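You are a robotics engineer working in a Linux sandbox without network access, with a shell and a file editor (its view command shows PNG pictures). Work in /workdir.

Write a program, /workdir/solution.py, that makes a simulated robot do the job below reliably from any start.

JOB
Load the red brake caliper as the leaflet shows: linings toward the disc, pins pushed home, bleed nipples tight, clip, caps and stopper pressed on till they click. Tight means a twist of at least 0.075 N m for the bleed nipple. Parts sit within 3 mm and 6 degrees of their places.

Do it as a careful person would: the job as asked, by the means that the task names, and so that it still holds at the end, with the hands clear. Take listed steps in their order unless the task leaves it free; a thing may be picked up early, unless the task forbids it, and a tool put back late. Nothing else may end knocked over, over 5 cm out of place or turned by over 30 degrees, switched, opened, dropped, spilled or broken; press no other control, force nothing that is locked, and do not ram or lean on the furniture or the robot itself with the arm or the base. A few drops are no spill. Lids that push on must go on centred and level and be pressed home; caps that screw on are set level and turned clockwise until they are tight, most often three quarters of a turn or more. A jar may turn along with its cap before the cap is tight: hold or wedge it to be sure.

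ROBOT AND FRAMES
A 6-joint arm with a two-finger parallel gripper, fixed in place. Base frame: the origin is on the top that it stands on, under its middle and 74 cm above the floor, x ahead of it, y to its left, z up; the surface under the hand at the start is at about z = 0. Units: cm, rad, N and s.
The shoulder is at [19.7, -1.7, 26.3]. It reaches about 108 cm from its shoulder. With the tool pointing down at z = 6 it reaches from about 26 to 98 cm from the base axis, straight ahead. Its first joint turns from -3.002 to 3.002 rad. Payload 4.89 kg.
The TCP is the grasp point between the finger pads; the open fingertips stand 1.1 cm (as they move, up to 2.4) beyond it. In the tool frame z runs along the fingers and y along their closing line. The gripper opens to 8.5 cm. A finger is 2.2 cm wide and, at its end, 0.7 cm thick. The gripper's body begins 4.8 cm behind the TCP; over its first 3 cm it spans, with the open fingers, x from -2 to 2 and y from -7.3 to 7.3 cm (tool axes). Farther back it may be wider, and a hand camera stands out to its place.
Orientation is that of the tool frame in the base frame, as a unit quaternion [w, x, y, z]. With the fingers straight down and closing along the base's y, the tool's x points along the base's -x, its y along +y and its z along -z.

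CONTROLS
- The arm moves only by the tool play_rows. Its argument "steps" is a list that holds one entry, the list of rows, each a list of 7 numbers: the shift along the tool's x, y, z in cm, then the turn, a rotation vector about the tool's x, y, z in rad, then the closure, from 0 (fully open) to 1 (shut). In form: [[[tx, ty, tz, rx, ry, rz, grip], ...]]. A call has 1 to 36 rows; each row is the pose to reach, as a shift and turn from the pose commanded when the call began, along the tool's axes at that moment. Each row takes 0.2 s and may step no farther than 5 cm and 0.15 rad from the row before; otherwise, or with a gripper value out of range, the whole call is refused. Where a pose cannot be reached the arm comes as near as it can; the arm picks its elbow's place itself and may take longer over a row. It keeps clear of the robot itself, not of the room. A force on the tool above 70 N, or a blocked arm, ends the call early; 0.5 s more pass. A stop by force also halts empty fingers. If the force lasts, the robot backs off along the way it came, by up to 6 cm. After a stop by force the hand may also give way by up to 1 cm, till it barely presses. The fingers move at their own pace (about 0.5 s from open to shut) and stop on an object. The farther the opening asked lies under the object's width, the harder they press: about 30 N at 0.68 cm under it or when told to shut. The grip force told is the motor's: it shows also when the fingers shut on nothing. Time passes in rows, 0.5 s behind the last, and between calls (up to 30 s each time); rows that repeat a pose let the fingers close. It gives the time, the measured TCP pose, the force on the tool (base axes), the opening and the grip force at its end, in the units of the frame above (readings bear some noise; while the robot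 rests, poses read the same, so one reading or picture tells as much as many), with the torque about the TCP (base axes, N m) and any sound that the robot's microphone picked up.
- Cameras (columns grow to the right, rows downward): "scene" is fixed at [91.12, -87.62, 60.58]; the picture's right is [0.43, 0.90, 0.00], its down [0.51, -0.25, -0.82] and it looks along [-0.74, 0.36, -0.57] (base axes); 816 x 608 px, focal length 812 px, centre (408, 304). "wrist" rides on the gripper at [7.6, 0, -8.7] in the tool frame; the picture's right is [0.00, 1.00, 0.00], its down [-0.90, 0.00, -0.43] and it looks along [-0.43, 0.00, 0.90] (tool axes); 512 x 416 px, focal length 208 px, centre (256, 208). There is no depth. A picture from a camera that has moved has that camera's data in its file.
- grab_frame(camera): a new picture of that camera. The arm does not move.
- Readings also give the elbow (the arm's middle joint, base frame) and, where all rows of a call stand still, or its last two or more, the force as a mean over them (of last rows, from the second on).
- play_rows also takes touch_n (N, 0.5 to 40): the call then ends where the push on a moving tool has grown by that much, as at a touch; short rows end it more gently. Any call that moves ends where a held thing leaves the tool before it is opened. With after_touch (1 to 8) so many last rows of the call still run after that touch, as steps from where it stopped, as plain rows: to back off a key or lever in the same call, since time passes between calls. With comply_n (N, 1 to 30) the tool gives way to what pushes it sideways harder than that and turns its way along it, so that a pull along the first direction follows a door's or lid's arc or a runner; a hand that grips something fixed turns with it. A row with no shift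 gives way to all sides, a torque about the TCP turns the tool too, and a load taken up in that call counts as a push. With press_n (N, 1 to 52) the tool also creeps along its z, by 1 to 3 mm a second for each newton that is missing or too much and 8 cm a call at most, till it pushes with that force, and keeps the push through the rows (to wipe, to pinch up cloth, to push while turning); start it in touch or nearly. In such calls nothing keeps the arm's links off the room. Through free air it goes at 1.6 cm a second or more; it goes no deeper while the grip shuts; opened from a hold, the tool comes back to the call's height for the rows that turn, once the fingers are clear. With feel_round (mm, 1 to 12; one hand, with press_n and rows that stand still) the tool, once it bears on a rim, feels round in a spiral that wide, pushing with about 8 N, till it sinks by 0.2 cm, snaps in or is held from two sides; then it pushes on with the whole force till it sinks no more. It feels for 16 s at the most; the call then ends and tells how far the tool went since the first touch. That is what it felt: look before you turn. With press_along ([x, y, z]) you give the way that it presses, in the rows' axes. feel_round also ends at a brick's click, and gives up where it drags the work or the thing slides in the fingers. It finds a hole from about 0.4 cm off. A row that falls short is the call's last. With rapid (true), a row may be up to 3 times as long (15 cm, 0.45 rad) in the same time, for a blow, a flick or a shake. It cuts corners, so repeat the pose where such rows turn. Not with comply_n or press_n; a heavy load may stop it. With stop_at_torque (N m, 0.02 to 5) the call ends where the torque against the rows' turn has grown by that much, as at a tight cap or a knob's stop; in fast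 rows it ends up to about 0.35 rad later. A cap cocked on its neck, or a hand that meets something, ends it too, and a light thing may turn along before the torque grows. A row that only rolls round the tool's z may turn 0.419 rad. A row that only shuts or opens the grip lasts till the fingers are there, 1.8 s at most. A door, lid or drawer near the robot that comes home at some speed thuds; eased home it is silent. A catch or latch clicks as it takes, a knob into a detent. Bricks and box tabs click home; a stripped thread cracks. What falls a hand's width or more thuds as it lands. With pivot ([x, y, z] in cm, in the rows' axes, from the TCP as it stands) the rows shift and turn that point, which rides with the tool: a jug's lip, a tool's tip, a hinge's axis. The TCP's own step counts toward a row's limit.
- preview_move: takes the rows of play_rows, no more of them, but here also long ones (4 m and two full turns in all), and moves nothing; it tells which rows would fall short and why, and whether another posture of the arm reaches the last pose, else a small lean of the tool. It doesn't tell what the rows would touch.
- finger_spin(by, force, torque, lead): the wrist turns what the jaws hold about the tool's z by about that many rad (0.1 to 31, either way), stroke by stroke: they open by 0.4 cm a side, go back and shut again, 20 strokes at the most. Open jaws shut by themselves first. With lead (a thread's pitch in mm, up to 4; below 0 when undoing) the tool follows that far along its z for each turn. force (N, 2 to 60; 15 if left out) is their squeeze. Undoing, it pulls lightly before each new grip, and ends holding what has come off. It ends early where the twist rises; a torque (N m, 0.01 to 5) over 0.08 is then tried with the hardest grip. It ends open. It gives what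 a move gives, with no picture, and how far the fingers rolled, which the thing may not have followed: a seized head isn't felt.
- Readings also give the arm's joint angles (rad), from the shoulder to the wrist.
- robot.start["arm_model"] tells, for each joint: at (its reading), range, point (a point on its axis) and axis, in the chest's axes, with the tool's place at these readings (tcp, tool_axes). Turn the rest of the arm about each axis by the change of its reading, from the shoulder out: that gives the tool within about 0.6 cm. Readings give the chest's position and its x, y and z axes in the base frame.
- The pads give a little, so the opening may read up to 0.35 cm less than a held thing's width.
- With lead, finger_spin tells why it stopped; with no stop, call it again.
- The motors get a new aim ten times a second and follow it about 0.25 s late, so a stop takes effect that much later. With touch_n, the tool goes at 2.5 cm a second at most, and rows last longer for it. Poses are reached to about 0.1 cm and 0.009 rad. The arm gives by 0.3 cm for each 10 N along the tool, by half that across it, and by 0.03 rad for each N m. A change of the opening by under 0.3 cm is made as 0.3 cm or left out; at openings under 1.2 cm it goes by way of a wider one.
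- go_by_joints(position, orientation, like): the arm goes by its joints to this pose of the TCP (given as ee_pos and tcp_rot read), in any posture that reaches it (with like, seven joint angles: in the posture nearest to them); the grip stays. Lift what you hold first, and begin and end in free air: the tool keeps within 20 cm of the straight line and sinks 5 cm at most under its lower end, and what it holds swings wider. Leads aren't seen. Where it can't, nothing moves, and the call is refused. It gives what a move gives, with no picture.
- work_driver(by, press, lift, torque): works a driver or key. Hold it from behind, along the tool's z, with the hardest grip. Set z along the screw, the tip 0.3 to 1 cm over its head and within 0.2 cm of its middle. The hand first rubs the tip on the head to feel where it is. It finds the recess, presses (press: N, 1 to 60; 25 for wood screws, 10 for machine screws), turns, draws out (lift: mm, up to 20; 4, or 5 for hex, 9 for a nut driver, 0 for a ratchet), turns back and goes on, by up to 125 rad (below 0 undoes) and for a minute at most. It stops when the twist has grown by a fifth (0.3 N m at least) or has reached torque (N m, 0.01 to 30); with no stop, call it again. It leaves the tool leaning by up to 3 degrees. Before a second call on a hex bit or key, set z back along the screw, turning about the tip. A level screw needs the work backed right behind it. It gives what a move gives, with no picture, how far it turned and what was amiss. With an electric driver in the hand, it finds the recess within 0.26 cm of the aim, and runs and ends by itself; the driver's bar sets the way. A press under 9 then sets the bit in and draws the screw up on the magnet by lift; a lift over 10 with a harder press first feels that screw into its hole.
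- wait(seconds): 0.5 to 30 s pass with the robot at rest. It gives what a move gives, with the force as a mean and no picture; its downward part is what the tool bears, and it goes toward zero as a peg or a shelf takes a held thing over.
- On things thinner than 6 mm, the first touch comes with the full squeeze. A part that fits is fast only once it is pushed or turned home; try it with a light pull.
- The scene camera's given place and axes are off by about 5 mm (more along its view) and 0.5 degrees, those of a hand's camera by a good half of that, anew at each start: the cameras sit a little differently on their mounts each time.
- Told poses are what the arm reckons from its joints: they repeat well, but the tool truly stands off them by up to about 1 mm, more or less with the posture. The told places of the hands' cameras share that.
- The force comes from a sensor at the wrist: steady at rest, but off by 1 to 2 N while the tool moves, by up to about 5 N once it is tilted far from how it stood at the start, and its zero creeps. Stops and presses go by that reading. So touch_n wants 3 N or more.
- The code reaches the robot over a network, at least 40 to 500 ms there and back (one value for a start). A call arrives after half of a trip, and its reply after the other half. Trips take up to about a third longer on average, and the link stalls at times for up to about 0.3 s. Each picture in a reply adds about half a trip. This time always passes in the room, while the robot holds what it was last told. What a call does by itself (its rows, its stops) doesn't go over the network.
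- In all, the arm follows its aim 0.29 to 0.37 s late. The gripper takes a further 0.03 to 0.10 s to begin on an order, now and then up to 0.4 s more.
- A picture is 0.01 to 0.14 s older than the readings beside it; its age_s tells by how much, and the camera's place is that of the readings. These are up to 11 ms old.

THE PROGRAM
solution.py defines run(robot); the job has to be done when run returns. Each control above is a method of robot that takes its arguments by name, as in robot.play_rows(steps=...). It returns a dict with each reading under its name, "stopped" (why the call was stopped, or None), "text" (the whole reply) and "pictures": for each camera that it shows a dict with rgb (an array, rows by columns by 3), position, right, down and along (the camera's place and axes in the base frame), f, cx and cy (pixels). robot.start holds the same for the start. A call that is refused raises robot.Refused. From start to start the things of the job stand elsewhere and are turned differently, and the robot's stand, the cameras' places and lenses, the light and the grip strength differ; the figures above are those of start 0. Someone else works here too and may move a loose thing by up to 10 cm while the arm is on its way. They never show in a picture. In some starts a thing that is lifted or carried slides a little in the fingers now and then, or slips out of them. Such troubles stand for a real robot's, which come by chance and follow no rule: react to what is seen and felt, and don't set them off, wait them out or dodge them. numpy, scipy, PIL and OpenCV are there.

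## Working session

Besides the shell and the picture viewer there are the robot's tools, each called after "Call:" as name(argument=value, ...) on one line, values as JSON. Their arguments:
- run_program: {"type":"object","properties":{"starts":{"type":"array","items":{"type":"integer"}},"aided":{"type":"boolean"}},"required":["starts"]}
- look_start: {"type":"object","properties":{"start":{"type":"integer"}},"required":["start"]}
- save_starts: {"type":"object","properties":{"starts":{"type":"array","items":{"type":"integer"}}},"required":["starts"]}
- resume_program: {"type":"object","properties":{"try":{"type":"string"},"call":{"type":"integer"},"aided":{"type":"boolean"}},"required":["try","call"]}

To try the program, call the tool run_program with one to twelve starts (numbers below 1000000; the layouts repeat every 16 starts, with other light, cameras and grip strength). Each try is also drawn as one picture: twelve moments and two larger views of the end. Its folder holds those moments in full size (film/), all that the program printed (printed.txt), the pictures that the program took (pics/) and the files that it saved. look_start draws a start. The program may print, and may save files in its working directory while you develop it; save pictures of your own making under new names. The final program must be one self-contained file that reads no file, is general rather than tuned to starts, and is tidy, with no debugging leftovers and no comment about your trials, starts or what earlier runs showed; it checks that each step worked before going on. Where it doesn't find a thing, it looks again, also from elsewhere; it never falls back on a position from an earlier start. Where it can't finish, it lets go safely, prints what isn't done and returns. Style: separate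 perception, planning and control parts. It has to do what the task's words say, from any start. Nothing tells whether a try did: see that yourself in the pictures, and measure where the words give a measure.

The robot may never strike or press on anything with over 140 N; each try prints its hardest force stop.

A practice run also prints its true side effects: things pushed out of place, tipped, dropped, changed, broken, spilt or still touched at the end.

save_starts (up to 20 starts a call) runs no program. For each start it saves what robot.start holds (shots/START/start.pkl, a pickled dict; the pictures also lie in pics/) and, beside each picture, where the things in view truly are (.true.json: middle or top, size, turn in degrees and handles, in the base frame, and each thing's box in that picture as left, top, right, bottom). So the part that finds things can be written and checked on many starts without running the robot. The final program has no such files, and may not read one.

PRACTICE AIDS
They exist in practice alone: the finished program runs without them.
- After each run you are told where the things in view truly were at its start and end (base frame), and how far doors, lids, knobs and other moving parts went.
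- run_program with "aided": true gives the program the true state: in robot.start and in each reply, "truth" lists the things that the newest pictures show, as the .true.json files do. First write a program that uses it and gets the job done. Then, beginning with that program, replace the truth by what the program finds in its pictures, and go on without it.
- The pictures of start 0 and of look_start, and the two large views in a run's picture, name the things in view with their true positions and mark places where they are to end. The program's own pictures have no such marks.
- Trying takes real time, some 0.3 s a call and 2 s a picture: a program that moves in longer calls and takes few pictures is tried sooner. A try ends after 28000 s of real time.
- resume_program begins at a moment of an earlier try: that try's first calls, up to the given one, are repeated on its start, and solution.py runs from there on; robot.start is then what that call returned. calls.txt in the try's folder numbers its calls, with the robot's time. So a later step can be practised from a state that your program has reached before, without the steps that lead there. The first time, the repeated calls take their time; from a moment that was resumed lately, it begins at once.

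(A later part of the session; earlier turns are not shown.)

```bash
cd /workdir; for k in 41 57; do cat $(ls -d runs/*_start$k | tail -1)/log.txt | cut -c1-230; done
```

```text
[1.424, -1.632, 0.0, 1.463, -0.168, 1.571, 1.422]
joints [ 1.42 -1.41  0.    1.2  -0.21  1.57  1.42] [ 1.42 -1.41  0.    1.2  -0.21  1.57  1.42] 1.2 None [-13.11 -37.83  47.14] [-0.3  0.2 -0.2]
joints [ 1.42 -1.19  0.    0.93 -0.26  1.57  1.42] [ 1.43 -1.19  0.    0.93 -0.26  1.57  1.42] 2.6 None [-12.99 -37.17  55.69] [ 0.3 -0.4  0. ]
joints [ 1.42 -0.97  0.    0.67 -0.3   1.57  1.42] [ 1.42 -0.97  0.    0.67 -0.3   1.57  1.42] 3.9 None [-12.66 -34.43  63.52] [-0.5 -0.2 -0.6]
rows (row 9: the arm would meet the robot's body; short by 0.9 cm and 0.0 rad; no clear posture reaches the last po [ 1.42 -0.75  0.    0.4  -0.35  1.57  1.42] [ 1.42 -0.97  0.    0.67 -0.3   1.57  1.42] 3.9 None [-12.66 -34.43  6
joints [ 1.42 -0.9   0.    0.58 -0.32  1.28  1.42] [ 1.42 -0.89  0.    0.57 -0.32  1.28  1.42] 5.9 None [-19.31 -32.13  66.89] [ 0.4 -0.1  0.1]
joints [ 1.42 -0.82  0.    0.49 -0.33  0.99  1.42] [ 1.42 -0.81  0.    0.47 -0.35  1.    1.42] 7.2 None [-25.39 -29.72  72.  ] [1.9 0.8 0.4]
rows (row 2: the arm would meet the robot's body; short by 0.5 cm and 0.017 rad; no clear posture reaches the last  [ 1.42 -0.75  0.    0.4  -0.35  0.7   1.42] [ 1.42 -0.81  0.    0.47 -0.35  1.    1.42] 7.2 None [-25.39 -29.72  7
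rows (row 1: the arm would meet the robot's body; short by 0.4 cm and 0.0 rad; no clear posture reaches the last po [ 1.42 -0.51  0.    0.48 -0.03  0.9   1.42] [ 1.42 -0.81  0.    0.47 -0.35  1.    1.42] 7.2 None [-25.39 -29.72  7
joints [ 1.42 -0.2   0.    0.49  0.28  0.8   1.42] [ 1.43 -0.21  0.    0.5   0.29  0.8   1.42] 13.5 None [-22.09  16.73  88.1 ] [1.9 0.1 1.2]
joints [1.42 0.1  0.   0.5  0.6  0.7  1.42] [1.42 0.11 0.   0.49 0.58 0.7  1.41] 14.9 None [-20.21  40.64  85.35] [2.1 0.1 0.3]
joints [1.14 0.1  0.   0.57 0.67 0.88 1.13] [1.13 0.11 0.   0.56 0.66 0.87 1.12] 16.3 None [-3.9  47.36 80.53] [1.4 0.  1. ]
joints [0.85 0.1  0.   0.65 0.75 1.05 0.85] [0.85 0.1  0.   0.66 0.75 1.04 0.84] 17.8 None [13.94 47.77 76.02] [ 0.1 -0.2  0.5]
joints [0.57 0.1  0.   0.73 0.83 1.22 0.56] [0.57 0.1  0.   0.73 0.83 1.23 0.57] 19.3 None [30.97 41.58 72.07] [ 0.3 -0.7  0.4]
joints [0.28 0.1  0.   0.82 0.92 1.4  0.28] [0.29 0.1  0.   0.82 0.92 1.4  0.28] 21.5 None [44.68 29.64 68.49] [-0.1 -0.5 -0.3]
joints [0.   0.1  0.   0.9  1.   1.57 0.  ] [-0.    0.1   0.    0.9   1.    1.56 -0.01] 22.9 None [53.23 13.46 65.56] [-0.1  0.1  0.3]
joints [-0.33  0.1   0.    1.02  1.12  1.56 -0.  ] [-0.33  0.1   0.    1.02  1.12  1.56 -0.01] 25.2 None [57.3  -3.06 61.29] [-0.3  0.3  0.1]
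joints [-0.65  0.1   0.    1.15  1.25  1.57 -0.  ] [-0.65  0.1   0.    1.15  1.24  1.56 -0.  ] 26.6 None [ 55.12 -20.48  56.69] [0.2 0.3 0. ]
joints [-0.98  0.1   0.    1.27  1.37  1.57 -0.  ] [-0.98  0.1   0.    1.27  1.37  1.56 -0.01] 28.1 None [ 46.66 -36.15  52.01] [-0.1  0.2  0.2]
joints [-1.3   0.1   0.    1.4   1.5   1.57  0.  ] [-1.3   0.1   0.    1.4   1.5   1.57  0.  ] 30.3 None [ 33.28 -47.82  47.13] [-0.4  0.1 -0.1]
[1.642, -1.634, 0.0, 1.503, -0.134, 1.571, 1.641]
joints [ 1.64 -1.41  0.    1.23 -0.19  1.57  1.64] [ 1.64 -1.41  0.    1.23 -0.19  1.57  1.64] 1.2 None [ -4.53 -40.13  47.28] [ 0.2  0.1 -0.4]
joints [ 1.64 -1.19  0.    0.95 -0.24  1.57  1.64] [ 1.64 -1.19  0.    0.95 -0.24  1.57  1.64] 2.5 None [ -4.66 -39.71  55.85] [ 0.1  0.1 -0.3]
joints [ 1.64 -0.97  0.    0.68 -0.3   1.57  1.64] [ 1.64 -0.97  0.    0.68 -0.3   1.57  1.64] 3.8 None [ -4.77 -37.39  63.57] [ 0.1  0.1 -0.4]
joints [ 1.64 -0.75  0.    0.4  -0.35  1.57  1.64] [ 1.64 -0.75  0.    0.41 -0.35  1.57  1.64] 5.0 None [ -5.05 -33.25  69.94] [ 0.1 -0.2 -0.1]
joints [ 1.64 -0.75  0.    0.41 -0.35  1.28  1.64] [ 1.64 -0.75  0.    0.41 -0.35  1.28  1.64] 6.3 None [-11.99 -33.76  70.95] [-0.4  1.1 -0.6]
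joints [ 1.64 -0.75  0.    0.4  -0.35  0.99  1.64] [ 1.64 -0.74  0.    0.38 -0.36  1.    1.64] 7.5 None [-18.27 -34.23  73.99] [-0.7  1.1 -1.4]
joints [ 1.64 -0.75  0.    0.4  -0.35  0.7   1.64] [ 1.64 -0.75  0.    0.39 -0.35  0.7   1.64] 8.8 None [-23.52 -34.6   78.61] [-1.   1.6 -2. ]
rows (row 2: the arm would meet the robot's body; short by 1.6 cm and 0.0 rad; no clear posture reaches the last po [ 1.64 -0.46  0.    0.43 -0.04  0.7   1.64] [ 1.64 -0.75  0.    0.39 -0.35  0.7   1.64] 8.8 None [-23.52 -34.6   7
rows (row 1: the arm would meet the robot's body; short by 1.6 cm and 0.0 rad; no clear posture reaches the last po [ 1.64 -0.18  0.    0.46  0.28  0.7   1.64] [ 1.64 -0.75  0.    0.39 -0.35  0.7   1.64] 8.8 None [-23.52 -34.6   7
rows (row 1: the arm would meet the robot's body; short by 3.9 cm and 0.0 rad; another posture of the arm reaches t [1.64 0.1  0.   0.5  0.6  0.7  1.64] [ 1.64 -0.75  0.    0.39 -0.35  0.7   1.64] 8.8 None [-23.52 -34.6   78.61] [
rows (row 1: the arm would meet the robot's body; short by 2.4 cm and 0.035 rad; no clear posture reaches the last  [ 1.31 -0.58  0.    0.49 -0.08  0.88  1.31] [ 1.64 -0.75  0.    0.39 -0.35  0.7   1.64] 8.8 None [-23.52 -34.6   7
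rows (row 1: the arm would meet the robot's body; short by 5.1 cm and 0.07 rad; no clear posture reaches the last p [ 0.98 -0.41  0.    0.59  0.19  1.05  0.99] [ 1.64 -0.75  0.    0.39 -0.35  0.7   1.64] 8.8 None [-23.52 -34.6   7
rows (row 1: the arm would meet the robot's body; short by 7.9 cm and 0.105 rad; another posture of the arm reaches [ 0.66 -0.24  0.    0.7   0.46  1.22  0.66] [ 1.64 -0.75  0.    0.39 -0.35  0.7   1.64] 8.8 None [-23.52 -34.6   7
rows (row 1: the arm would meet the robot's body; short by 10.5 cm and 0.122 rad; another posture of the arm reache [ 0.33 -0.07  0.    0.8   0.73  1.4   0.33] [ 1.64 -0.75  0.    0.39 -0.35  0.7   1.64] 8.8 None [-23.52 -34.6   7
rows (row 1: the arm would meet the robot's body; short by 13.0 cm and 0.157 rad; another posture of the arm reache [0.   0.1  0.   0.9  1.   1.57 0.  ] [ 1.64 -0.75  0.    0.39 -0.35  0.7   1.64] 8.8 None [-23.52 -34.6   78.61] [
rows (row 1: the arm would meet the robot's body; short by 2.1 cm and 0.017 rad; no clear posture reaches the last  [ 1.31 -0.65  0.    0.5  -0.15  0.8   1.46] [ 1.64 -0.75  0.    0.39 -0.35  0.7   1.64] 8.8 None [-23.52 -34.6   7
rows (row 1: the arm would meet the robot's body; short by 4.3 cm and 0.052 rad; no clear posture reaches the last  [ 0.99 -0.56  0.    0.62  0.06  0.9   1.28] [ 1.64 -0.75  0.    0.39 -0.35  0.7   1.64] 8.8 None [-23.52 -34.6   7
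rows (row 1: the arm would meet the robot's body; short by 6.5 cm and 0.07 rad; another posture of the arm reaches  [ 0.66 -0.46  0.    0.73  0.26  0.99  1.09] [ 1.64 -0.75  0.    0.39 -0.35  0.7   1.64] 8.8 None [-23.52 -34.6   7
rows (row 1: the arm would meet the robot's body; short by 8.8 cm and 0.105 rad; another posture of the arm reaches [ 0.33 -0.37  0.    0.84  0.47  1.09  0.91] [ 1.64 -0.75  0.    0.39 -0.35  0.7   1.64] 8.8 None [-23.52 -34.6   7
rows (row 1: the arm would meet the robot's body; short by 11.1 cm and 0.122 rad; another posture of the arm reache [ 0.01 -0.28  0.    0.95  0.68  1.18  0.73] [ 1.64 -0.75  0.    0.39 -0.35  0.7   1.64] 8.8 None [-23.52 -34.6   7
rows (row 1: the arm would meet the robot's body; short by 13.3 cm and 0.157 rad; another posture of the arm reache [-0.32 -0.18  0.    1.06  0.88  1.28  0.55] [ 1.64 -0.75  0.    0.39 -0.35  0.7   1.64] 8.8 None [-23.52 -34.6   7
rows (row 1: the arm would meet the robot's body; short by 15.4 cm and 0.175 rad; another posture of the arm reache [-0.65 -0.09  0.    1.18  1.09  1.38  0.36] [ 1.64 -0.75  0.    0.39 -0.35  0.7   1.64] 8.8 None [-23.52 -34.6   7
rows (row 1: the arm would meet the robot's body; short by 17.6 cm and 0.209 rad; another posture of the arm reache [-0.97  0.01  0.    1.29  1.29  1.47  0.18] [ 1.64 -0.75  0.    0.39 -0.35  0.7   1.64] 8.8 None [-23.52 -34.6   7
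rows (row 1: the arm would meet the robot's body; short by 19.7 cm and 0.227 rad; another posture of the arm reache [-1.3   0.1   0.    1.4   1.5   1.57  0.  ] [ 1.64 -0.75  0.    0.39 -0.35  0.7   1.64] 8.8 None [-23.52 -34.6   7
```

```bash
cd /workdir && ls && wc -l src/*.py dev/*.py && cat src/00_head.py src/10_geometry.py src/20_models.py
```

```text
dev
pics
runs
shots
solution.py
src
start0
tmp
   24 src/00_head.py
   75 src/10_geometry.py
  186 src/20_models.py
   68 src/30_view.py
  231 src/40_plan.py
   64 src/50_hand.py
   37 dev/ba.py
   18 dev/dv.py
   30 dev/e1.py
   34 dev/e2.py
   18 dev/e3.py
   39 dev/e4.py
   22 dev/e5.py
   55 dev/e6.py
   21 dev/e7.py
   18 dev/fake.py
    7 dev/lay.py
  124 dev/lib0.py
   59 dev/meas.py
    9 dev/mont.py
   20 dev/rec.py
   27 dev/rect.py
 1186 total
"""Loads a brake caliper with pads, shims, pins, clip, bleed nipples, caps and stopper.

The file has five parts: geometry, models, perception, planning and control.
Lengths are in cm, angles in rad, and poses are 4 x 4 matrices in the base frame.
"""
import itertools
from dataclasses import dataclass, field
from functools import cached_property, lru_cache

import cv2
import numpy as np
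from scipy import ndimage
from scipy.spatial import ConvexHull
from scipy.spatial.transform import Rotation


class Trouble(Exception):
    """A step did not go as planned."""


class Slipped(Trouble):
    """The part in hand has left the fingers."""


# ======================================================================================
# Geometry
# ======================================================================================

X, Y, Z = np.eye(3)
DEG = np.pi / 180


def rigid(rotation=np.eye(3), position=(0, 0, 0)):
    """Poses from rotations and positions; leading axes broadcast."""
    rotation, position = np.asarray(rotation, float), np.asarray(position, float)
    pose = np.zeros(np.broadcast_shapes(rotation.shape[:-2], position.shape[:-1]) + (4, 4))
    pose[..., :3, :3], pose[..., :3, 3], pose[..., 3, 3] = rotation, position, 1
    return pose


def shift(*position):
    return rigid(position=position if len(position) == 3 else position[0])


def twist(vector):
    """Poses from six numbers each: a shift and a rotation vector."""
    vector = np.asarray(vector, float)
    rotation = Rotation.from_rotvec(vector[..., 3:].reshape(-1, 3)).as_matrix()
    return rigid(rotation.reshape(vector.shape[:-1] + (3, 3)), vector[..., :3])


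def untwist(pose):
    rotation = Rotation.from_matrix(pose[..., :3, :3].reshape(-1, 3, 3)).as_rotvec()
    return np.concatenate([pose[..., :3, 3], rotation.reshape(pose.shape[:-2] + (3,))], -1)


def turn(axis, angle):
    return twist(np.multiply.outer(angle, np.r_[0, 0, 0, axis]))


def inverse(pose):
    rotation = np.swapaxes(pose[..., :3, :3], -1, -2)
    return rigid(rotation, -(rotation @ pose[..., :3, 3:])[..., 0])


def rotate(pose, vectors):
    return vectors @ np.swapaxes(pose[..., :3, :3], -1, -2)


def transform(pose, points):
    return rotate(pose, points) + pose[..., None, :3, 3]


def nudge(pose, vector):
    """The pose shifted and turned about its own origin, along the base axes."""
    step = twist(vector)
    return rigid(step[..., :3, :3] @ pose[..., :3, :3], step[..., :3, 3] + pose[..., :3, 3])


def origin(pose):
    return pose[..., :3, 3]


def length(vectors):
    return np.linalg.norm(vectors, axis=-1)


def unit(vectors):
    return vectors / np.maximum(length(vectors), 1e-9)[..., None]


def dot(a, b):
    return (a * b).sum(-1)


def circle(count):
    return np.arange(count) * 2 * np.pi / count


# ======================================================================================
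# Models: every thing is a set of convex solids
# ======================================================================================

TABLE, RED, PLATE, WOOD, PAPER, BLUE, LINING, STEEL, SPRING, BRASS, RUBBER, YELLOW, HAND = range(13)


class Solid:
    """A convex piece of one material. The edges of a sharp one can be traced in pictures."""

    def __init__(self, corners, material, sharp=True):
        self.corners, self.material, self.sharp = np.array(corners, float), material, sharp
        self.hull = ConvexHull(self.corners)
        self.planes = np.unique(self.hull.equations.round(6) + 0.0, axis=0)

    def holds(self, points, margin):
        return (points @ self.planes[:, :3].T + self.planes[:, 3]).max(-1) < margin

    def edge_samples(self, spacing):
        """Rows of point, tangent, the normals of the two faces, and length."""
        hull, rows = self.hull, []
        for face, others in enumerate(hull.neighbors):
            for corner, other in enumerate(others):
                normals = hull.equations[[face, other], :3]
                if face < other and normals[0] @ normals[1] < 0.9999:
                    a, b = self.corners[np.delete(hull.simplices[face], corner)]
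                    count = int(np.ceil(length(b - a) / spacing))
                    rows += [np.r_[a + (b - a) * t, unit(b - a), *normals, length(b - a) / count]
                             for t in (np.arange(count) + 0.5) / count]
        return np.array(rows)

    def skin_samples(self, spacing):
        """Rows of point, normal and material, spread evenly over the faces."""
        a, b, c = np.moveaxis(self.corners[self.hull.simplices], 1, 0)
        areas = np.cumsum(length(np.cross(b - a, c - a)) / 2)
        steps = np.arange(0.5, areas[-1] / spacing ** 2)
        face = np.searchsorted(areas, steps * spacing ** 2)
        s, t = np.sqrt(steps * 0.754878 % 1)[:, None], (steps * 0.569840 % 1)[:, None]
        points = (1 - s) * a[face] + s * (1 - t) * b[face] + s * t * c[face]
        return np.c_[points, self.hull.equations[face, :3], np.full(len(face), self.material)]


def box(xs, ys, zs, material, sharp=True):
    return Solid(list(itertools.product(xs, ys, zs)), material, sharp)


def ring(centre, axis, radius, sides=20):
    first = X if axis[0] == 0 else Y
    return np.add(centre, radius * rotate(turn(axis, circle(sides)), first))


def rod(start, axis, size, radius, material, sides=20, end_radius=None, sharp=True):
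    end = ring(np.add(start, size * axis), axis, end_radius or radius, sides)
    return Solid(np.r_[ring(start, axis, radius, sides), end], material, sharp)


def hole(centre, axis, radius):
    """Edge samples for the rim of a hole in a face whose normal is the axis."""
    points = ring(centre, axis, radius)
    return np.c_[points, unit(np.cross(axis, points - centre)), np.tile(axis, (20, 2)),
                 np.full(20, 0.1 * np.pi * radius)]


class Shape:
    """The solids of one rigid thing, with samples of its edges and of its skin."""

    def __init__(self, solids, holes=(), spacing=0.2, creases=True):
        self.solids, self.holes, self.spacing, self.creases = solids, holes, spacing, creases
        self.corners = np.concatenate([solid.corners for solid in solids])
        self.radius = length(self.corners).max()

    def _exposed(self, solid, rows):
        buried = [other.holds(rows[:, :3], 0.01) for other in self.solids if other is not solid]
        return rows[~np.any(buried, axis=0)] if buried else rows

    @cached_property
    def edges(self):
        """Edge samples; the last column tells whether an edge shows off the outline, too."""
        rows = np.concatenate([self._exposed(solid, solid.edge_samples(self.spacing))
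                               for solid in self.solids if solid.sharp])
        crease = self.creases & (dot(rows[:, 6:9], rows[:, 9:12]) < 0.7)
        if not self.creases:
            rows, crease = rows[rows[:, 2] > 0.05], crease[rows[:, 2] > 0.05]
        return np.concatenate([np.c_[rows, crease]] + [np.c_[h, np.ones(20)] for h in self.holes])

    @cached_property
    def skin(self):
        return np.concatenate([self._exposed(solid, solid.skin_samples(self.spacing))
                               for solid in self.solids])


def _caliper():
    bosses = [(5.5, 3.7), (5.5, -3.7), (-5.5, -3.7)]
    solids = [box((-9, 9), (-7.8, 7.8), (0, 0.6), PLATE),
              box((4.2, 7.8), (-7.5, -5.3), (0.6, 0.62), PAPER, False),
              box((-3.9, 3.9), (-0.58, 0.58), (0.6, 5.4), STEEL)]
    for s in (-1, 1):
        solids += [box((-6.5, 6.5), (2.4 * s, 5.1 * s), (0.6, 6.2), RED, False),
                   box((4 * s, 6.5 * s), (-2.4, 2.4), (0.6, 6.2), RED, False)]
        for x in (-2.4, 2.4):
            solids += [rod((x * 0.85, 5.1 * s, 3.6), s * Y, 0.55, 1.9, RED, 12, sharp=False),
                       rod((x, 2.65 * s, 7.7), s * Y, 0.92, 0.8, RED, 12, sharp=False),
                       box((x - 0.8, x + 0.8), (2.65 * s, 3.57 * s), (6.2, 7.7), RED, False)]
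    solids += [rod((x, y, 5), Z, 2.22, 0.95, RED, sharp=False) for x, y in bosses]
    return Shape(solids, [hole((x, y, 7.22), Z, 0.57) for x, y in bosses], 0.6, creases=False)


def _rack():
    solids = [box((-5.2, 5.2), (-6.8, 12.8), (0, 0.8), WOOD)]
    for y, half in ((-4.1, 0.83), (0.7, 0.83), (5.7, 0.18), (9.9, 0.18)):
        solids += [box((-3.1, 3.1), (y + s * half, y + s * (half + 0.6)), (0.8, 2.5), WOOD, False)
                   for s in (-1, 1)]
    return Shape(solids, spacing=0.6, creases=False)


def _board():
    solids = [box((-5.8, 5.8), (-7.2, 11.2), (0, 0.8), WOOD),
              box((-4.8, 4.8), (-5.8, -3.8), (0.8, 2.1), WOOD, False)]
    for y in (4.4, 8.2):
        for x in (-3.5, 0.1):
            solids += [box((x - 0.9, x + 0.9), (y - 0.3, y + 0.3), (0.8, 2), WOOD, False)]
            solids += [box((x + 0.35 * s, x + 0.9 * s), (y - 0.3, y + 0.3), (2, 2.5), WOOD, False)
                       for s in (-1, 1)]
        solids += [box((2.6, 4.6), (y - 0.3, y + 0.3), (0.8, 2.2), WOOD, False)]
    holes = [hole((x, -4.8, 2.1), Z, 0.515) for x in (-3.5, 0, 3.5)]
    return Shape(solids, holes, 0.6, creases=False)


def _eared_plate(front, back, bottom, material):
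    """The outline that pads and shims share: a plate with two pierced ears."""
    solids = [box((-3.9, 3.9), (front, back), (bottom, bottom + 5), material)]
    for x in (-2.4, 2.4):
        arch = np.r_[ring((x, 0, bottom + 5.7), Y, 0.8),
                     [(x - 0.8, 0, bottom + 4.9), (x + 0.8, 0, bottom + 4.9)]]
        solids.append(Solid(np.r_[arch + front * Y, arch + back * Y], material))
    return solids


CALIPER, RACK, BOARD = _caliper(), _rack(), _board()
LEAFLET = Shape([Solid([(x, y, z) for x in (-21, 21) for y, z in ((0, 0), (14, 26.5), (19.3, 0))],
                       PAPER)], spacing=2)
PAD = Shape(_eared_plate(0.25, 0.75, -3.25, BLUE)
            + [box((-3.6, 3.6), (-0.75, 0.25), (-3.05, 1.55), LINING)], spacing=0.45)
SHIM = Shape(_eared_plate(-0.1, 0.1, -3.8, STEEL)
             + [box((-1.1, 1.1), (-0.1, 0.1), (1.1, 3.8), STEEL)], spacing=0.45)
PIN = Shape([rod((0, 0, 3.2), Z, 1.4, 0.6, STEEL), rod((0, 0, -4), Z, 7.2, 0.3, STEEL),
             rod((0, 0, -4), -Z, 0.6, 0.3, STEEL, end_radius=0.1)], spacing=0.25)
CLIP = Shape([box((-3.1, 3.1), (-0.9, 0.9), (-0.22, -0.1), SPRING),
              box((-0.9, 0.9), (-0.9, 0.9), (-0.1, 0.9), SPRING)]
             + [box((2.85 * s, 3.1 * s), (-0.9, 0.9), (-0.9, -0.22), SPRING) for s in (-1, 1)],
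             spacing=0.28)
NIPPLE = Shape([rod((0, 0, -1.5), Z, 0.9, 0.475, BRASS), rod((0, 0, -0.6), Z, 1.1, 0.808, BRASS, 6),
                rod((0, 0, 0.5), Z, 1, 0.33, BRASS)])
CAP = Shape([rod((0, 0, -0.8), Z, 1.6, 0.7, RUBBER)], [hole((0, 0, -0.8), -Z, 0.38)])
STOPPER = Shape([rod((0, 0, -1.2), Z, 0.9, 0.48, YELLOW), rod((0, 0, -0.3), Z, 1.5, 0.85, YELLOW)])


def fingertip(opening):
    """How far the fingertips stand beyond the TCP."""
    return np.sqrt(5.75 ** 2 - (opening / 2 - 0.57) ** 2) - 3.3


@lru_cache(maxsize=None)
def gripper(opening):
    """The hand at an opening, in the tool frame."""
    def link(half_width, radius, *joints):
        return Solid(np.concatenate([ring((x, side * y, z), X, radius, 8) for y, z in joints
                                     for x in (-half_width, half_width)]), HAND)

    y, z, share = opening / 2, fingertip(opening), opening / 8.5
    solids = []
    for side in (-1, 1):
        elbow = (5.5 + 0.9 * share, -7 - 1.9 * share)
        solids += [box((-1.1, 1.1), (side * y, side * (y + 0.7)), (z - 3.75, z), HAND),
                   link(0.8, 0.5, (y + 0.7, z - 1.7), (y + 0.95, z - 2.8), (y + 0.9, z - 4.4)),
                   link(1.95, 0.62, (y + 0.75, z - 4.45), (1.32, -7.75)),
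                   link(1.35, 0.6, (y + 0.9, z - 4.45), (y + 2.55, z - 5.1)),
                   link(1.35, 0.65, (y + 2.55, z - 5.1), elbow),
                   link(1.35, 0.65, elbow, (3, -8.3))]
    return Shape(solids + [box((-1.7, 1.7), (-2.6, 2.6), (-9, -5), HAND),
                           rod((0, 0, -6.6), -Z, 2.2, 2.6, HAND, 12, end_radius=3.9),
                           rod((0, 0, -8.8), -Z, 15, 3.9, HAND, 12),
                           box((-5.7, -3), (-1.5, 1.5), (-12, -6), HAND),
                           box((6.3, 9.9), (-1.3, 1.3), (-10.8, -7.2), HAND, False)], spacing=0.5)
```

```bash
cd /workdir && cat src/30_view.py src/40_plan.py src/50_hand.py
```

```text
# ======================================================================================
# Perception
# ======================================================================================

@dataclass(eq=False)
class Body:
    """A shape at a place."""
    shape: Shape
    pose: np.ndarray


class View:
    """One picture and the pose of the camera that took it."""

    def __init__(self, picture, hand=None, mount=np.eye(4)):
        axes = np.transpose([picture[name] for name in ("right", "down", "along")])
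        self.told = rigid(Rotation.from_matrix(axes).as_matrix(), picture["position"])
        self.camera = self.told @ mount
        self.rgb, self.hand = picture["rgb"], hand
        self.focal, self.centre = picture["f"], np.array([picture["cx"], picture["cy"]]) - 0.5
        self.size = np.array(self.rgb.shape[1::-1])

    def project(self, points, camera=None):
        """Pixels and depths of points."""
        camera = self.camera if camera is None else camera
        local = (points - origin(camera)) @ camera[:3, :3]
        depth = local[..., 2]
        return local[..., :2] / np.maximum(depth, 0.1)[..., None] * self.focal + self.centre, depth

    def shows(self, pixels, border=0):
        return ((pixels >= border) & (pixels <= self.size - 1 - border)).all(-1)

    def rays(self, pixels):
        """Directions through pixels, scaled to a depth of one."""
        flat = (pixels - self.centre) / self.focal
        return rotate(self.camera, np.concatenate([flat, np.ones_like(flat[..., :1])], -1))

    def render(self, bodies):
        """The depth and the material that each pixel should show."""
        slopes = [((np.arange(n) - c) / self.focal).astype(np.float32)
                  for n, c in zip(self.size, self.centre)]
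        upward = self.camera[2, :3].astype(np.float32)
        fall = -(upward[0] * slopes[0] + upward[1] * slopes[1][:, None] + upward[2])
        depth = np.float32(self.camera[2, 3]) / np.maximum(fall, 1e-3)
        material = np.full(depth.shape, TABLE, np.uint8)
        for body in bodies:
            local = inverse(self.camera) @ body.pose
            for solid in body.shape.solids:
                pixels, depths = self.project(transform(body.pose, solid.corners))
                low = np.clip(np.floor(pixels.min(0)), 0, self.size).astype(int)
                high = np.clip(np.ceil(pixels.max(0)) + 1, 0, self.size).astype(int)
                normals = rotate(local, solid.planes[:, :3])
                gaps = solid.planes[:, 3] - normals @ origin(local)
                if depths.max() < 1 or gaps.max() < 0 or (high <= low).any():
                    continue
                cols, rows = slice(low[0], high[0]), slice(low[1], high[1])
                near, far = np.zeros_like(depth[rows, cols]), depth[rows, cols].copy()
                for (a, b, c), gap in zip(normals.astype(np.float32), gaps.astype(np.float32)):
                    approach = -(a * slopes[0][cols] + (b * slopes[1][rows, None] + c))
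                    if gap > 0:
                        np.maximum(near, gap / np.maximum(approach, 1e-6), out=near)
                    else:
                        np.minimum(far, gap / np.minimum(approach, -1e-6), out=far)
                hit = near < far
                depth[rows, cols][hit], material[rows, cols][hit] = near[hit], solid.material
        return depth, material


# ======================================================================================
# Planning
# ======================================================================================

OPEN = 8.5
POINTING_DOWN = turn(X, np.pi)


def upright(position, heading):
    """Tool poses that point straight down, with the camera toward the heading."""
    return shift(position) @ turn(Z, heading) @ POINTING_DOWN


def tilt(tools):
    return np.arccos(np.clip(-tools[..., 2, 2], -1, 1))


class Kinematics:
    """Closed-form postures of the arm: elbow up, wrist ahead of the forearm."""

    def __init__(self, start):
        model, chest = start["arm_model"], np.array(start["chest position"])
        used = np.any(model["axis"], axis=1)
        axes, points = unit(np.array(model["axis"])[used]), np.array(model["point"])[used] + chest
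        wrist = points[4] + axes[4] * dot(points[5] - points[4], axes[4])
        self.limits, self.shoulder = np.array(model["range"])[used], points[0]
        self.offset = dot(wrist - points[0], axes[1])
        self.upper, self.fore, self.link = length(np.cross(
            [points[2] - points[1], points[3] - points[2], wrist - points[3]], axes[1]))
        self.hand = length(model["tcp"] + chest - wrist)

    def posture(self, tools):
        """Whether tool poses are in reach, their wrist roll, and points along the arm's links."""
        along = tools[..., :3, 2]
        wrist = origin(tools) - self.hand * along
        radial = wrist - self.shoulder
        radius = np.maximum(length(radial[..., :2]), self.offset)
        swing = np.arctan2(radial[..., 1], radial[..., 0]) - np.arcsin(self.offset / radius)
        outward = np.stack([np.cos(swing), np.sin(swing), 0 * swing], -1)
        across = np.cross(Z, outward)
        link = unit(np.cross(along, across))
        knuckle = wrist - self.link * link
        ahead, up = dot(knuckle - self.shoulder, outward), knuckle[..., 2] - self.shoulder[2]
        bend = np.arccos(np.clip((ahead ** 2 + up ** 2 - self.upper ** 2 - self.fore ** 2)
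                                 / (2 * self.upper * self.fore), -1, 1))
        lean = np.arctan2(ahead, up) - np.arctan2(self.fore * np.sin(bend),
                                                  self.upper + self.fore * np.cos(bend))
        pitch = lean + bend + np.arctan2(link[..., 2], dot(link, outward))
        roll = np.arctan2(dot(tools[..., :3, 0], np.cross(link, along)),
                          -dot(tools[..., :3, 0], link))
        joints = np.stack([swing, lean, bend, pitch, np.arccos(dot(along, across)), roll], -1)
        room = np.minimum(joints - self.limits[:, 0], self.limits[:, 1] - joints)
        reached = ((room > (0.05, 0.05, 0.15, 0.05, 0.05, 0.05)).all(-1)
                   & (np.abs(dot(along, across)) < 0.93) & (ahead > 16) & (radius > 27))
        forearm = knuckle - self.offset * across
        links = np.stack([wrist + 5 * along, wrist, knuckle, (knuckle + forearm) / 2, forearm], -2)
        return reached, roll, links


@lru_cache(maxsize=None)
def hand_points(opening):
    """Points on the fingers, closely set, and points on the rest of the hand."""
    fingers = [solid for solid in gripper(opening).solids if solid.corners[:, 2].max() > -0.5]
    rest = [solid for solid in gripper(opening).solids if solid not in fingers]
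    close = np.concatenate([np.r_[solid.corners, solid.skin_samples(0.45)[:, :3]]
                            for solid in fingers]
                           + [solid.edge_samples(0.25)[:, :3] for solid in fingers[::2]])
    wide = np.concatenate([np.r_[solid.corners, solid.skin_samples(1.1)[:, :3]] for solid in rest])
    return close, wide[wide[:, 2] > -15]


class Terrain:
    """A map of how high things stand on the bench, also widened by several margins."""
    CELL, REACH = 0.1, np.array([50, 40])
    MARGINS = np.array([0, 0.1, 0.2, 0.4, 0.7, 1.2])

    def __init__(self, bench, bodies):
        self.to_map = shift(*self.REACH, 0) @ inverse(bench)
        u, v = [np.arange(-r, r, self.CELL, dtype=np.float32) for r in self.REACH]
        beyond = np.maximum(np.abs(u)[:, None] - 35, 0)
        self.height = np.clip(np.maximum(beyond, (beyond > 0) * 2 * (v - 16)), 0, 27)
        for body in bodies:
            for solid in body.shape.solids:
                self._raise(self.to_map @ body.pose, solid)

    def _raise(self, pose, solid):
        corners = transform(pose, solid.corners)
        cells = corners[:, 1::-1] / self.CELL - 0.5
        left, top, width, height = cv2.boundingRect(np.round(cells).astype(np.int32))
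        rows = np.arange(max(top, 0), min(top + height, self.height.shape[0]))
        cols = np.arange(max(left, 0), min(left + width, self.height.shape[1]))
        if not (len(rows) and len(cols)):
            return
        inside = np.zeros((len(rows), len(cols)), np.uint8)
        outline = cv2.convexHull(np.round((cells - (cols[0], rows[0])) * 16).astype(np.int32))
        cv2.fillConvexPoly(inside, outline, 1, shift=4)
        roof = np.full(inside.shape, corners[:, 2].max())
        normals = rotate(pose, solid.planes[:, :3])
        for (a, b, c), gap in zip(normals, solid.planes[:, 3] - normals @ origin(pose)):
            if c > 0.2:
                roof = np.minimum(roof, -((a * (rows[:, None] + 0.5) + b * (cols + 0.5))
                                          * self.CELL + gap) / c)
        patch = self.height[rows[0]:rows[-1] + 1, cols[0]:cols[-1] + 1]
        np.maximum(patch, roof * inside, out=patch, casting="unsafe")

    @cached_property
    def widened(self):
        layers, layer = [], self.height
        for step in range(round(self.MARGINS[-1] / self.CELL) + 1):
            if np.isclose(self.MARGINS, step * self.CELL).any():
                layers.append(layer)
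            layer = cv2.dilate(layer, cv2.getStructuringElement(
                cv2.MORPH_RECT if step % 2 else cv2.MORPH_CROSS, (3, 3)))
        return layers

    @cached_property
    def arm_layer(self):
        return ndimage.maximum_filter(self.height, 90) + 5

    @cached_property
    def narrowed(self):
        return cv2.erode(self.height, np.ones((5, 5), np.uint8))

    def _cells(self, points):
        points = transform(self.to_map, points.reshape(-1, 3)).reshape(points.shape)
        cells = np.clip((points[..., :2] / self.CELL).astype(int), 0,
                        np.subtract(self.height.shape, 1))
        return cells[..., 0] * self.height.shape[1] + cells[..., 1], points[..., 2]

    def above(self, points, layer):
        """How far points stand over one of the layers."""
        cells, heights = self._cells(points)
        return heights - layer.ravel()[cells]

    def margin(self, points, headroom):
        """The widest sideways margin that each set of points keeps, or -1 if it collides."""
        cells, heights = self._cells(points)
        clear = sum((heights - layer.ravel()[cells]).min(-1) > headroom for layer in self.widened)
        return np.r_[-1, self.MARGINS][clear]


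class Planner:
    """Finds postures, paths and viewpoints that keep clear of the terrain."""

    def __init__(self, start):
        self.arm = Kinematics(start)
        view = View(start["pictures"]["wrist"])
        self.lens = inverse(tool_pose(start)) @ view.told
        self.sight = View(start["pictures"]["wrist"], mount=inverse(view.told) @ self.lens)
        hidden = self.sight.render([Body(gripper(OPEN), np.eye(4))])[1] == HAND
        self.clear_pixels = ndimage.distance_transform_edt(np.pad(~hidden, 1))[1:-1, 1:-1]

    def headroom(self, terrain, tools, opening, load=None):
        """How far the hand, its load and the arm stand over whatever is near them."""
        close, wide = hand_points(opening)
        points = np.r_[close[::6], wide[::2]]
        if load is not None:
            points = np.r_[points, transform(load.pose, load.shape.corners),
                           transform(load.pose, load.shape.skin[::4, :3])]
        links = self.arm.posture(tools)[2]
        return np.minimum(terrain.above(transform(tools, points), terrain.widened[-1]).min(-1),
                          terrain.above(links, terrain.arm_layer).min(-1))

    def line(self, start, goal, stride=4.0):
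        """Poses along a straight line; the tool turns the way that the wrist allows."""
        ends = np.array([start, goal])
        swings = unit(np.cross(-Z, ends[:, :3, 2])) * tilt(ends)[:, None]
        level = inverse(twist(np.c_[0 * swings, swings])) @ ends
        headings = np.arctan2(level[:, 1, 0], level[:, 0, 0])
        short = (headings[1] - headings[0] + np.pi) % (2 * np.pi) - np.pi
        for spin in (short, short - np.copysign(2 * np.pi, short)):
            count = max(length(origin(goal) - origin(start)) / stride,
                        np.hypot(spin, length(swings[1] - swings[0])) / 0.135, 1)
            t = np.linspace(0, 1, int(np.ceil(count)) + 1)[:, None]
            path = twist(np.c_[origin(start) * (1 - t) + origin(goal) * t,
                               swings[0] * (1 - t) + swings[1] * t])
            path = path @ upright((0, 0, 0), headings[0] + spin * t[:, 0])
            if np.abs(np.diff(self.arm.posture(path)[1])).max() < 1:
                break
        return path[1:]

    def route(self, terrain, start, goal, opening, load=None):
        """Straight to the goal if that is free, else up, across and down."""
        def lacking(a, b):
            return 1.2 - self.headroom(terrain, self.line(a, b, 1.5), opening, load).min()

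        if lacking(start, goal) <= 0:
            return self.line(start, goal)
        top = max(start[2, 3], goal[2, 3])
        first, last = [shift(0, 0, top - end[2, 3]) @ end for end in (start, goal)]
        lift = shift(0, 0, max(lacking(first, last), 0))
        stops = [start, lift @ first, lift @ last, goal]
        legs = [self.line(a, b) for a, b in zip(stops, stops[1:])]
        return np.concatenate([legs[0], legs[0][-1:], legs[1], legs[1][-1:], legs[2]])

    def viewpoints(self, terrain, start, spots, heights, count, whole=True):
        """Tool poses that show the spots from near by and from different sides.

        With `whole`, pictures that hold all of the spots at once are preferred.
        """
        low, high = spots.min(0) - 9, spots.max(0) + 9
        places = np.array(list(itertools.product(*np.linspace(low[:2], high[:2], 9).T, heights)))
        places[:, 2] += spots[:, 2].mean()
        sights = places[:, None] - spots
        rays = spots + np.linspace(0.02, 0.6, 24)[:, None, None, None] * sights
        seen = terrain.above(rays, terrain.height).min(0) > 0
        tools = upright(places, circle(12)[:, None]) @ shift(-origin(self.lens))
        good = self.arm.posture(tools)[0]
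        good[good] = self.headroom(terrain, tools[good], OPEN) > 1.5
        if not good.any():
            raise Trouble("found no place to look from")
        tools, place = tools[good], np.nonzero(good)[1]
        pixels = self.sight.project(transform(inverse(tools), spots))[0]
        cols, rows = np.moveaxis(np.clip(pixels, 0, self.sight.size - 1).astype(int), -1, 0)
        framed = self.clear_pixels[rows, cols] > 10
        worth = framed * (seen[place] + 0.02) * (12 / length(sights[place])) ** 2
        if whole:
            worth *= framed.mean(1, keepdims=True) ** 4
        sights = unit(sights[place])
        gains = (np.eye(3) - sights[..., None] * sights[..., None, :]) * worth[..., None, None]
        rolls = self.arm.posture(tools)[1] - self.arm.posture(start)[1]
        known, chosen = 0.03 * np.eye(3), []
        for _ in range(count):
            effort = 0.3 / count * np.abs(rolls[:, None] - np.r_[0, rolls[chosen]]).min(1)
            best = np.argmax(np.log(np.linalg.det(known + gains)).mean(1) - effort)
            known, gains[place == place[best]] = known + gains[best], 0
            chosen.append(best)
        chosen.sort(key=lambda index: rolls[index])
        return tools[chosen if abs(rolls[chosen[0]]) < abs(rolls[chosen[-1]]) else chosen[::-1]]


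# ======================================================================================
# Control
# ======================================================================================

def tool_pose(reply):
    return rigid(Rotation.from_quat(np.roll(reply["tcp_rot"], -1)).as_matrix(), reply["ee_pos"])


class Hand:
    """Sends motions to the robot and keeps its latest readings."""

    def __init__(self, robot):
        self.robot, self.clicks = robot, 0
        self._read(robot.start)
        self.aim, self.asked = self.pose, min(self.opening, OPEN)

    def _read(self, reply):
        self.pose, self.opening = tool_pose(reply), reply["opening"]
        self.force, self.stopped = np.array(reply["ft_force"]), reply["stopped"]
        self.clicks += any(word in str(reply.get("heard")) for word in ("snap", "click"))
        self.short = any(key.startswith("out of reach") for key in reply)

    def _call(self, control, **arguments):
        try:
            self._read(getattr(self.robot, control)(**arguments))
        except self.robot.Refused as refusal:
            raise Trouble(f"the robot refused a move: {refusal}") from None
        if self.stopped and "left the tool" in self.stopped:
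            self.aim = self.pose
            raise Slipped("the part slipped out of the fingers")

    def _rows(self, path):
        grip = float(np.clip(1 - self.asked / OPEN, 0, 1))
        return [[row + [grip] for row in untwist(inverse(self.aim) @ np.array(path)).tolist()]]

    def play(self, path, **options):
        """Follows a path. Tells whether it got to the end of it."""
        path = np.array(path)
        while len(path):
            turns = length(untwist(inverse(self.aim) @ path[:36])[:, 3:])
            count = np.argmax(np.r_[turns > 2.6, True])
            self._call("play_rows", steps=self._rows(path[:count]), **options)
            if self.stopped or self.short:
                self.aim = self.pose
                return False
            self.aim, path = path[count - 1], path[count:]
        if "press_n" in options or "comply_n" in options:
            self.aim = self.pose
        return True

    def fly(self, path):
        """Follows a path through free air."""
        if not self.play([*path, path[-1]]):
            raise Trouble(f"the arm did not get there: {self.stopped or 'out of reach'}")
        self.aim = self.pose

    def set_opening(self, opening):
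        self.asked = opening
        self.play([self.aim])

    def picture(self, camera):
        return self.robot.grab_frame(camera=camera)["pictures"][camera]
```

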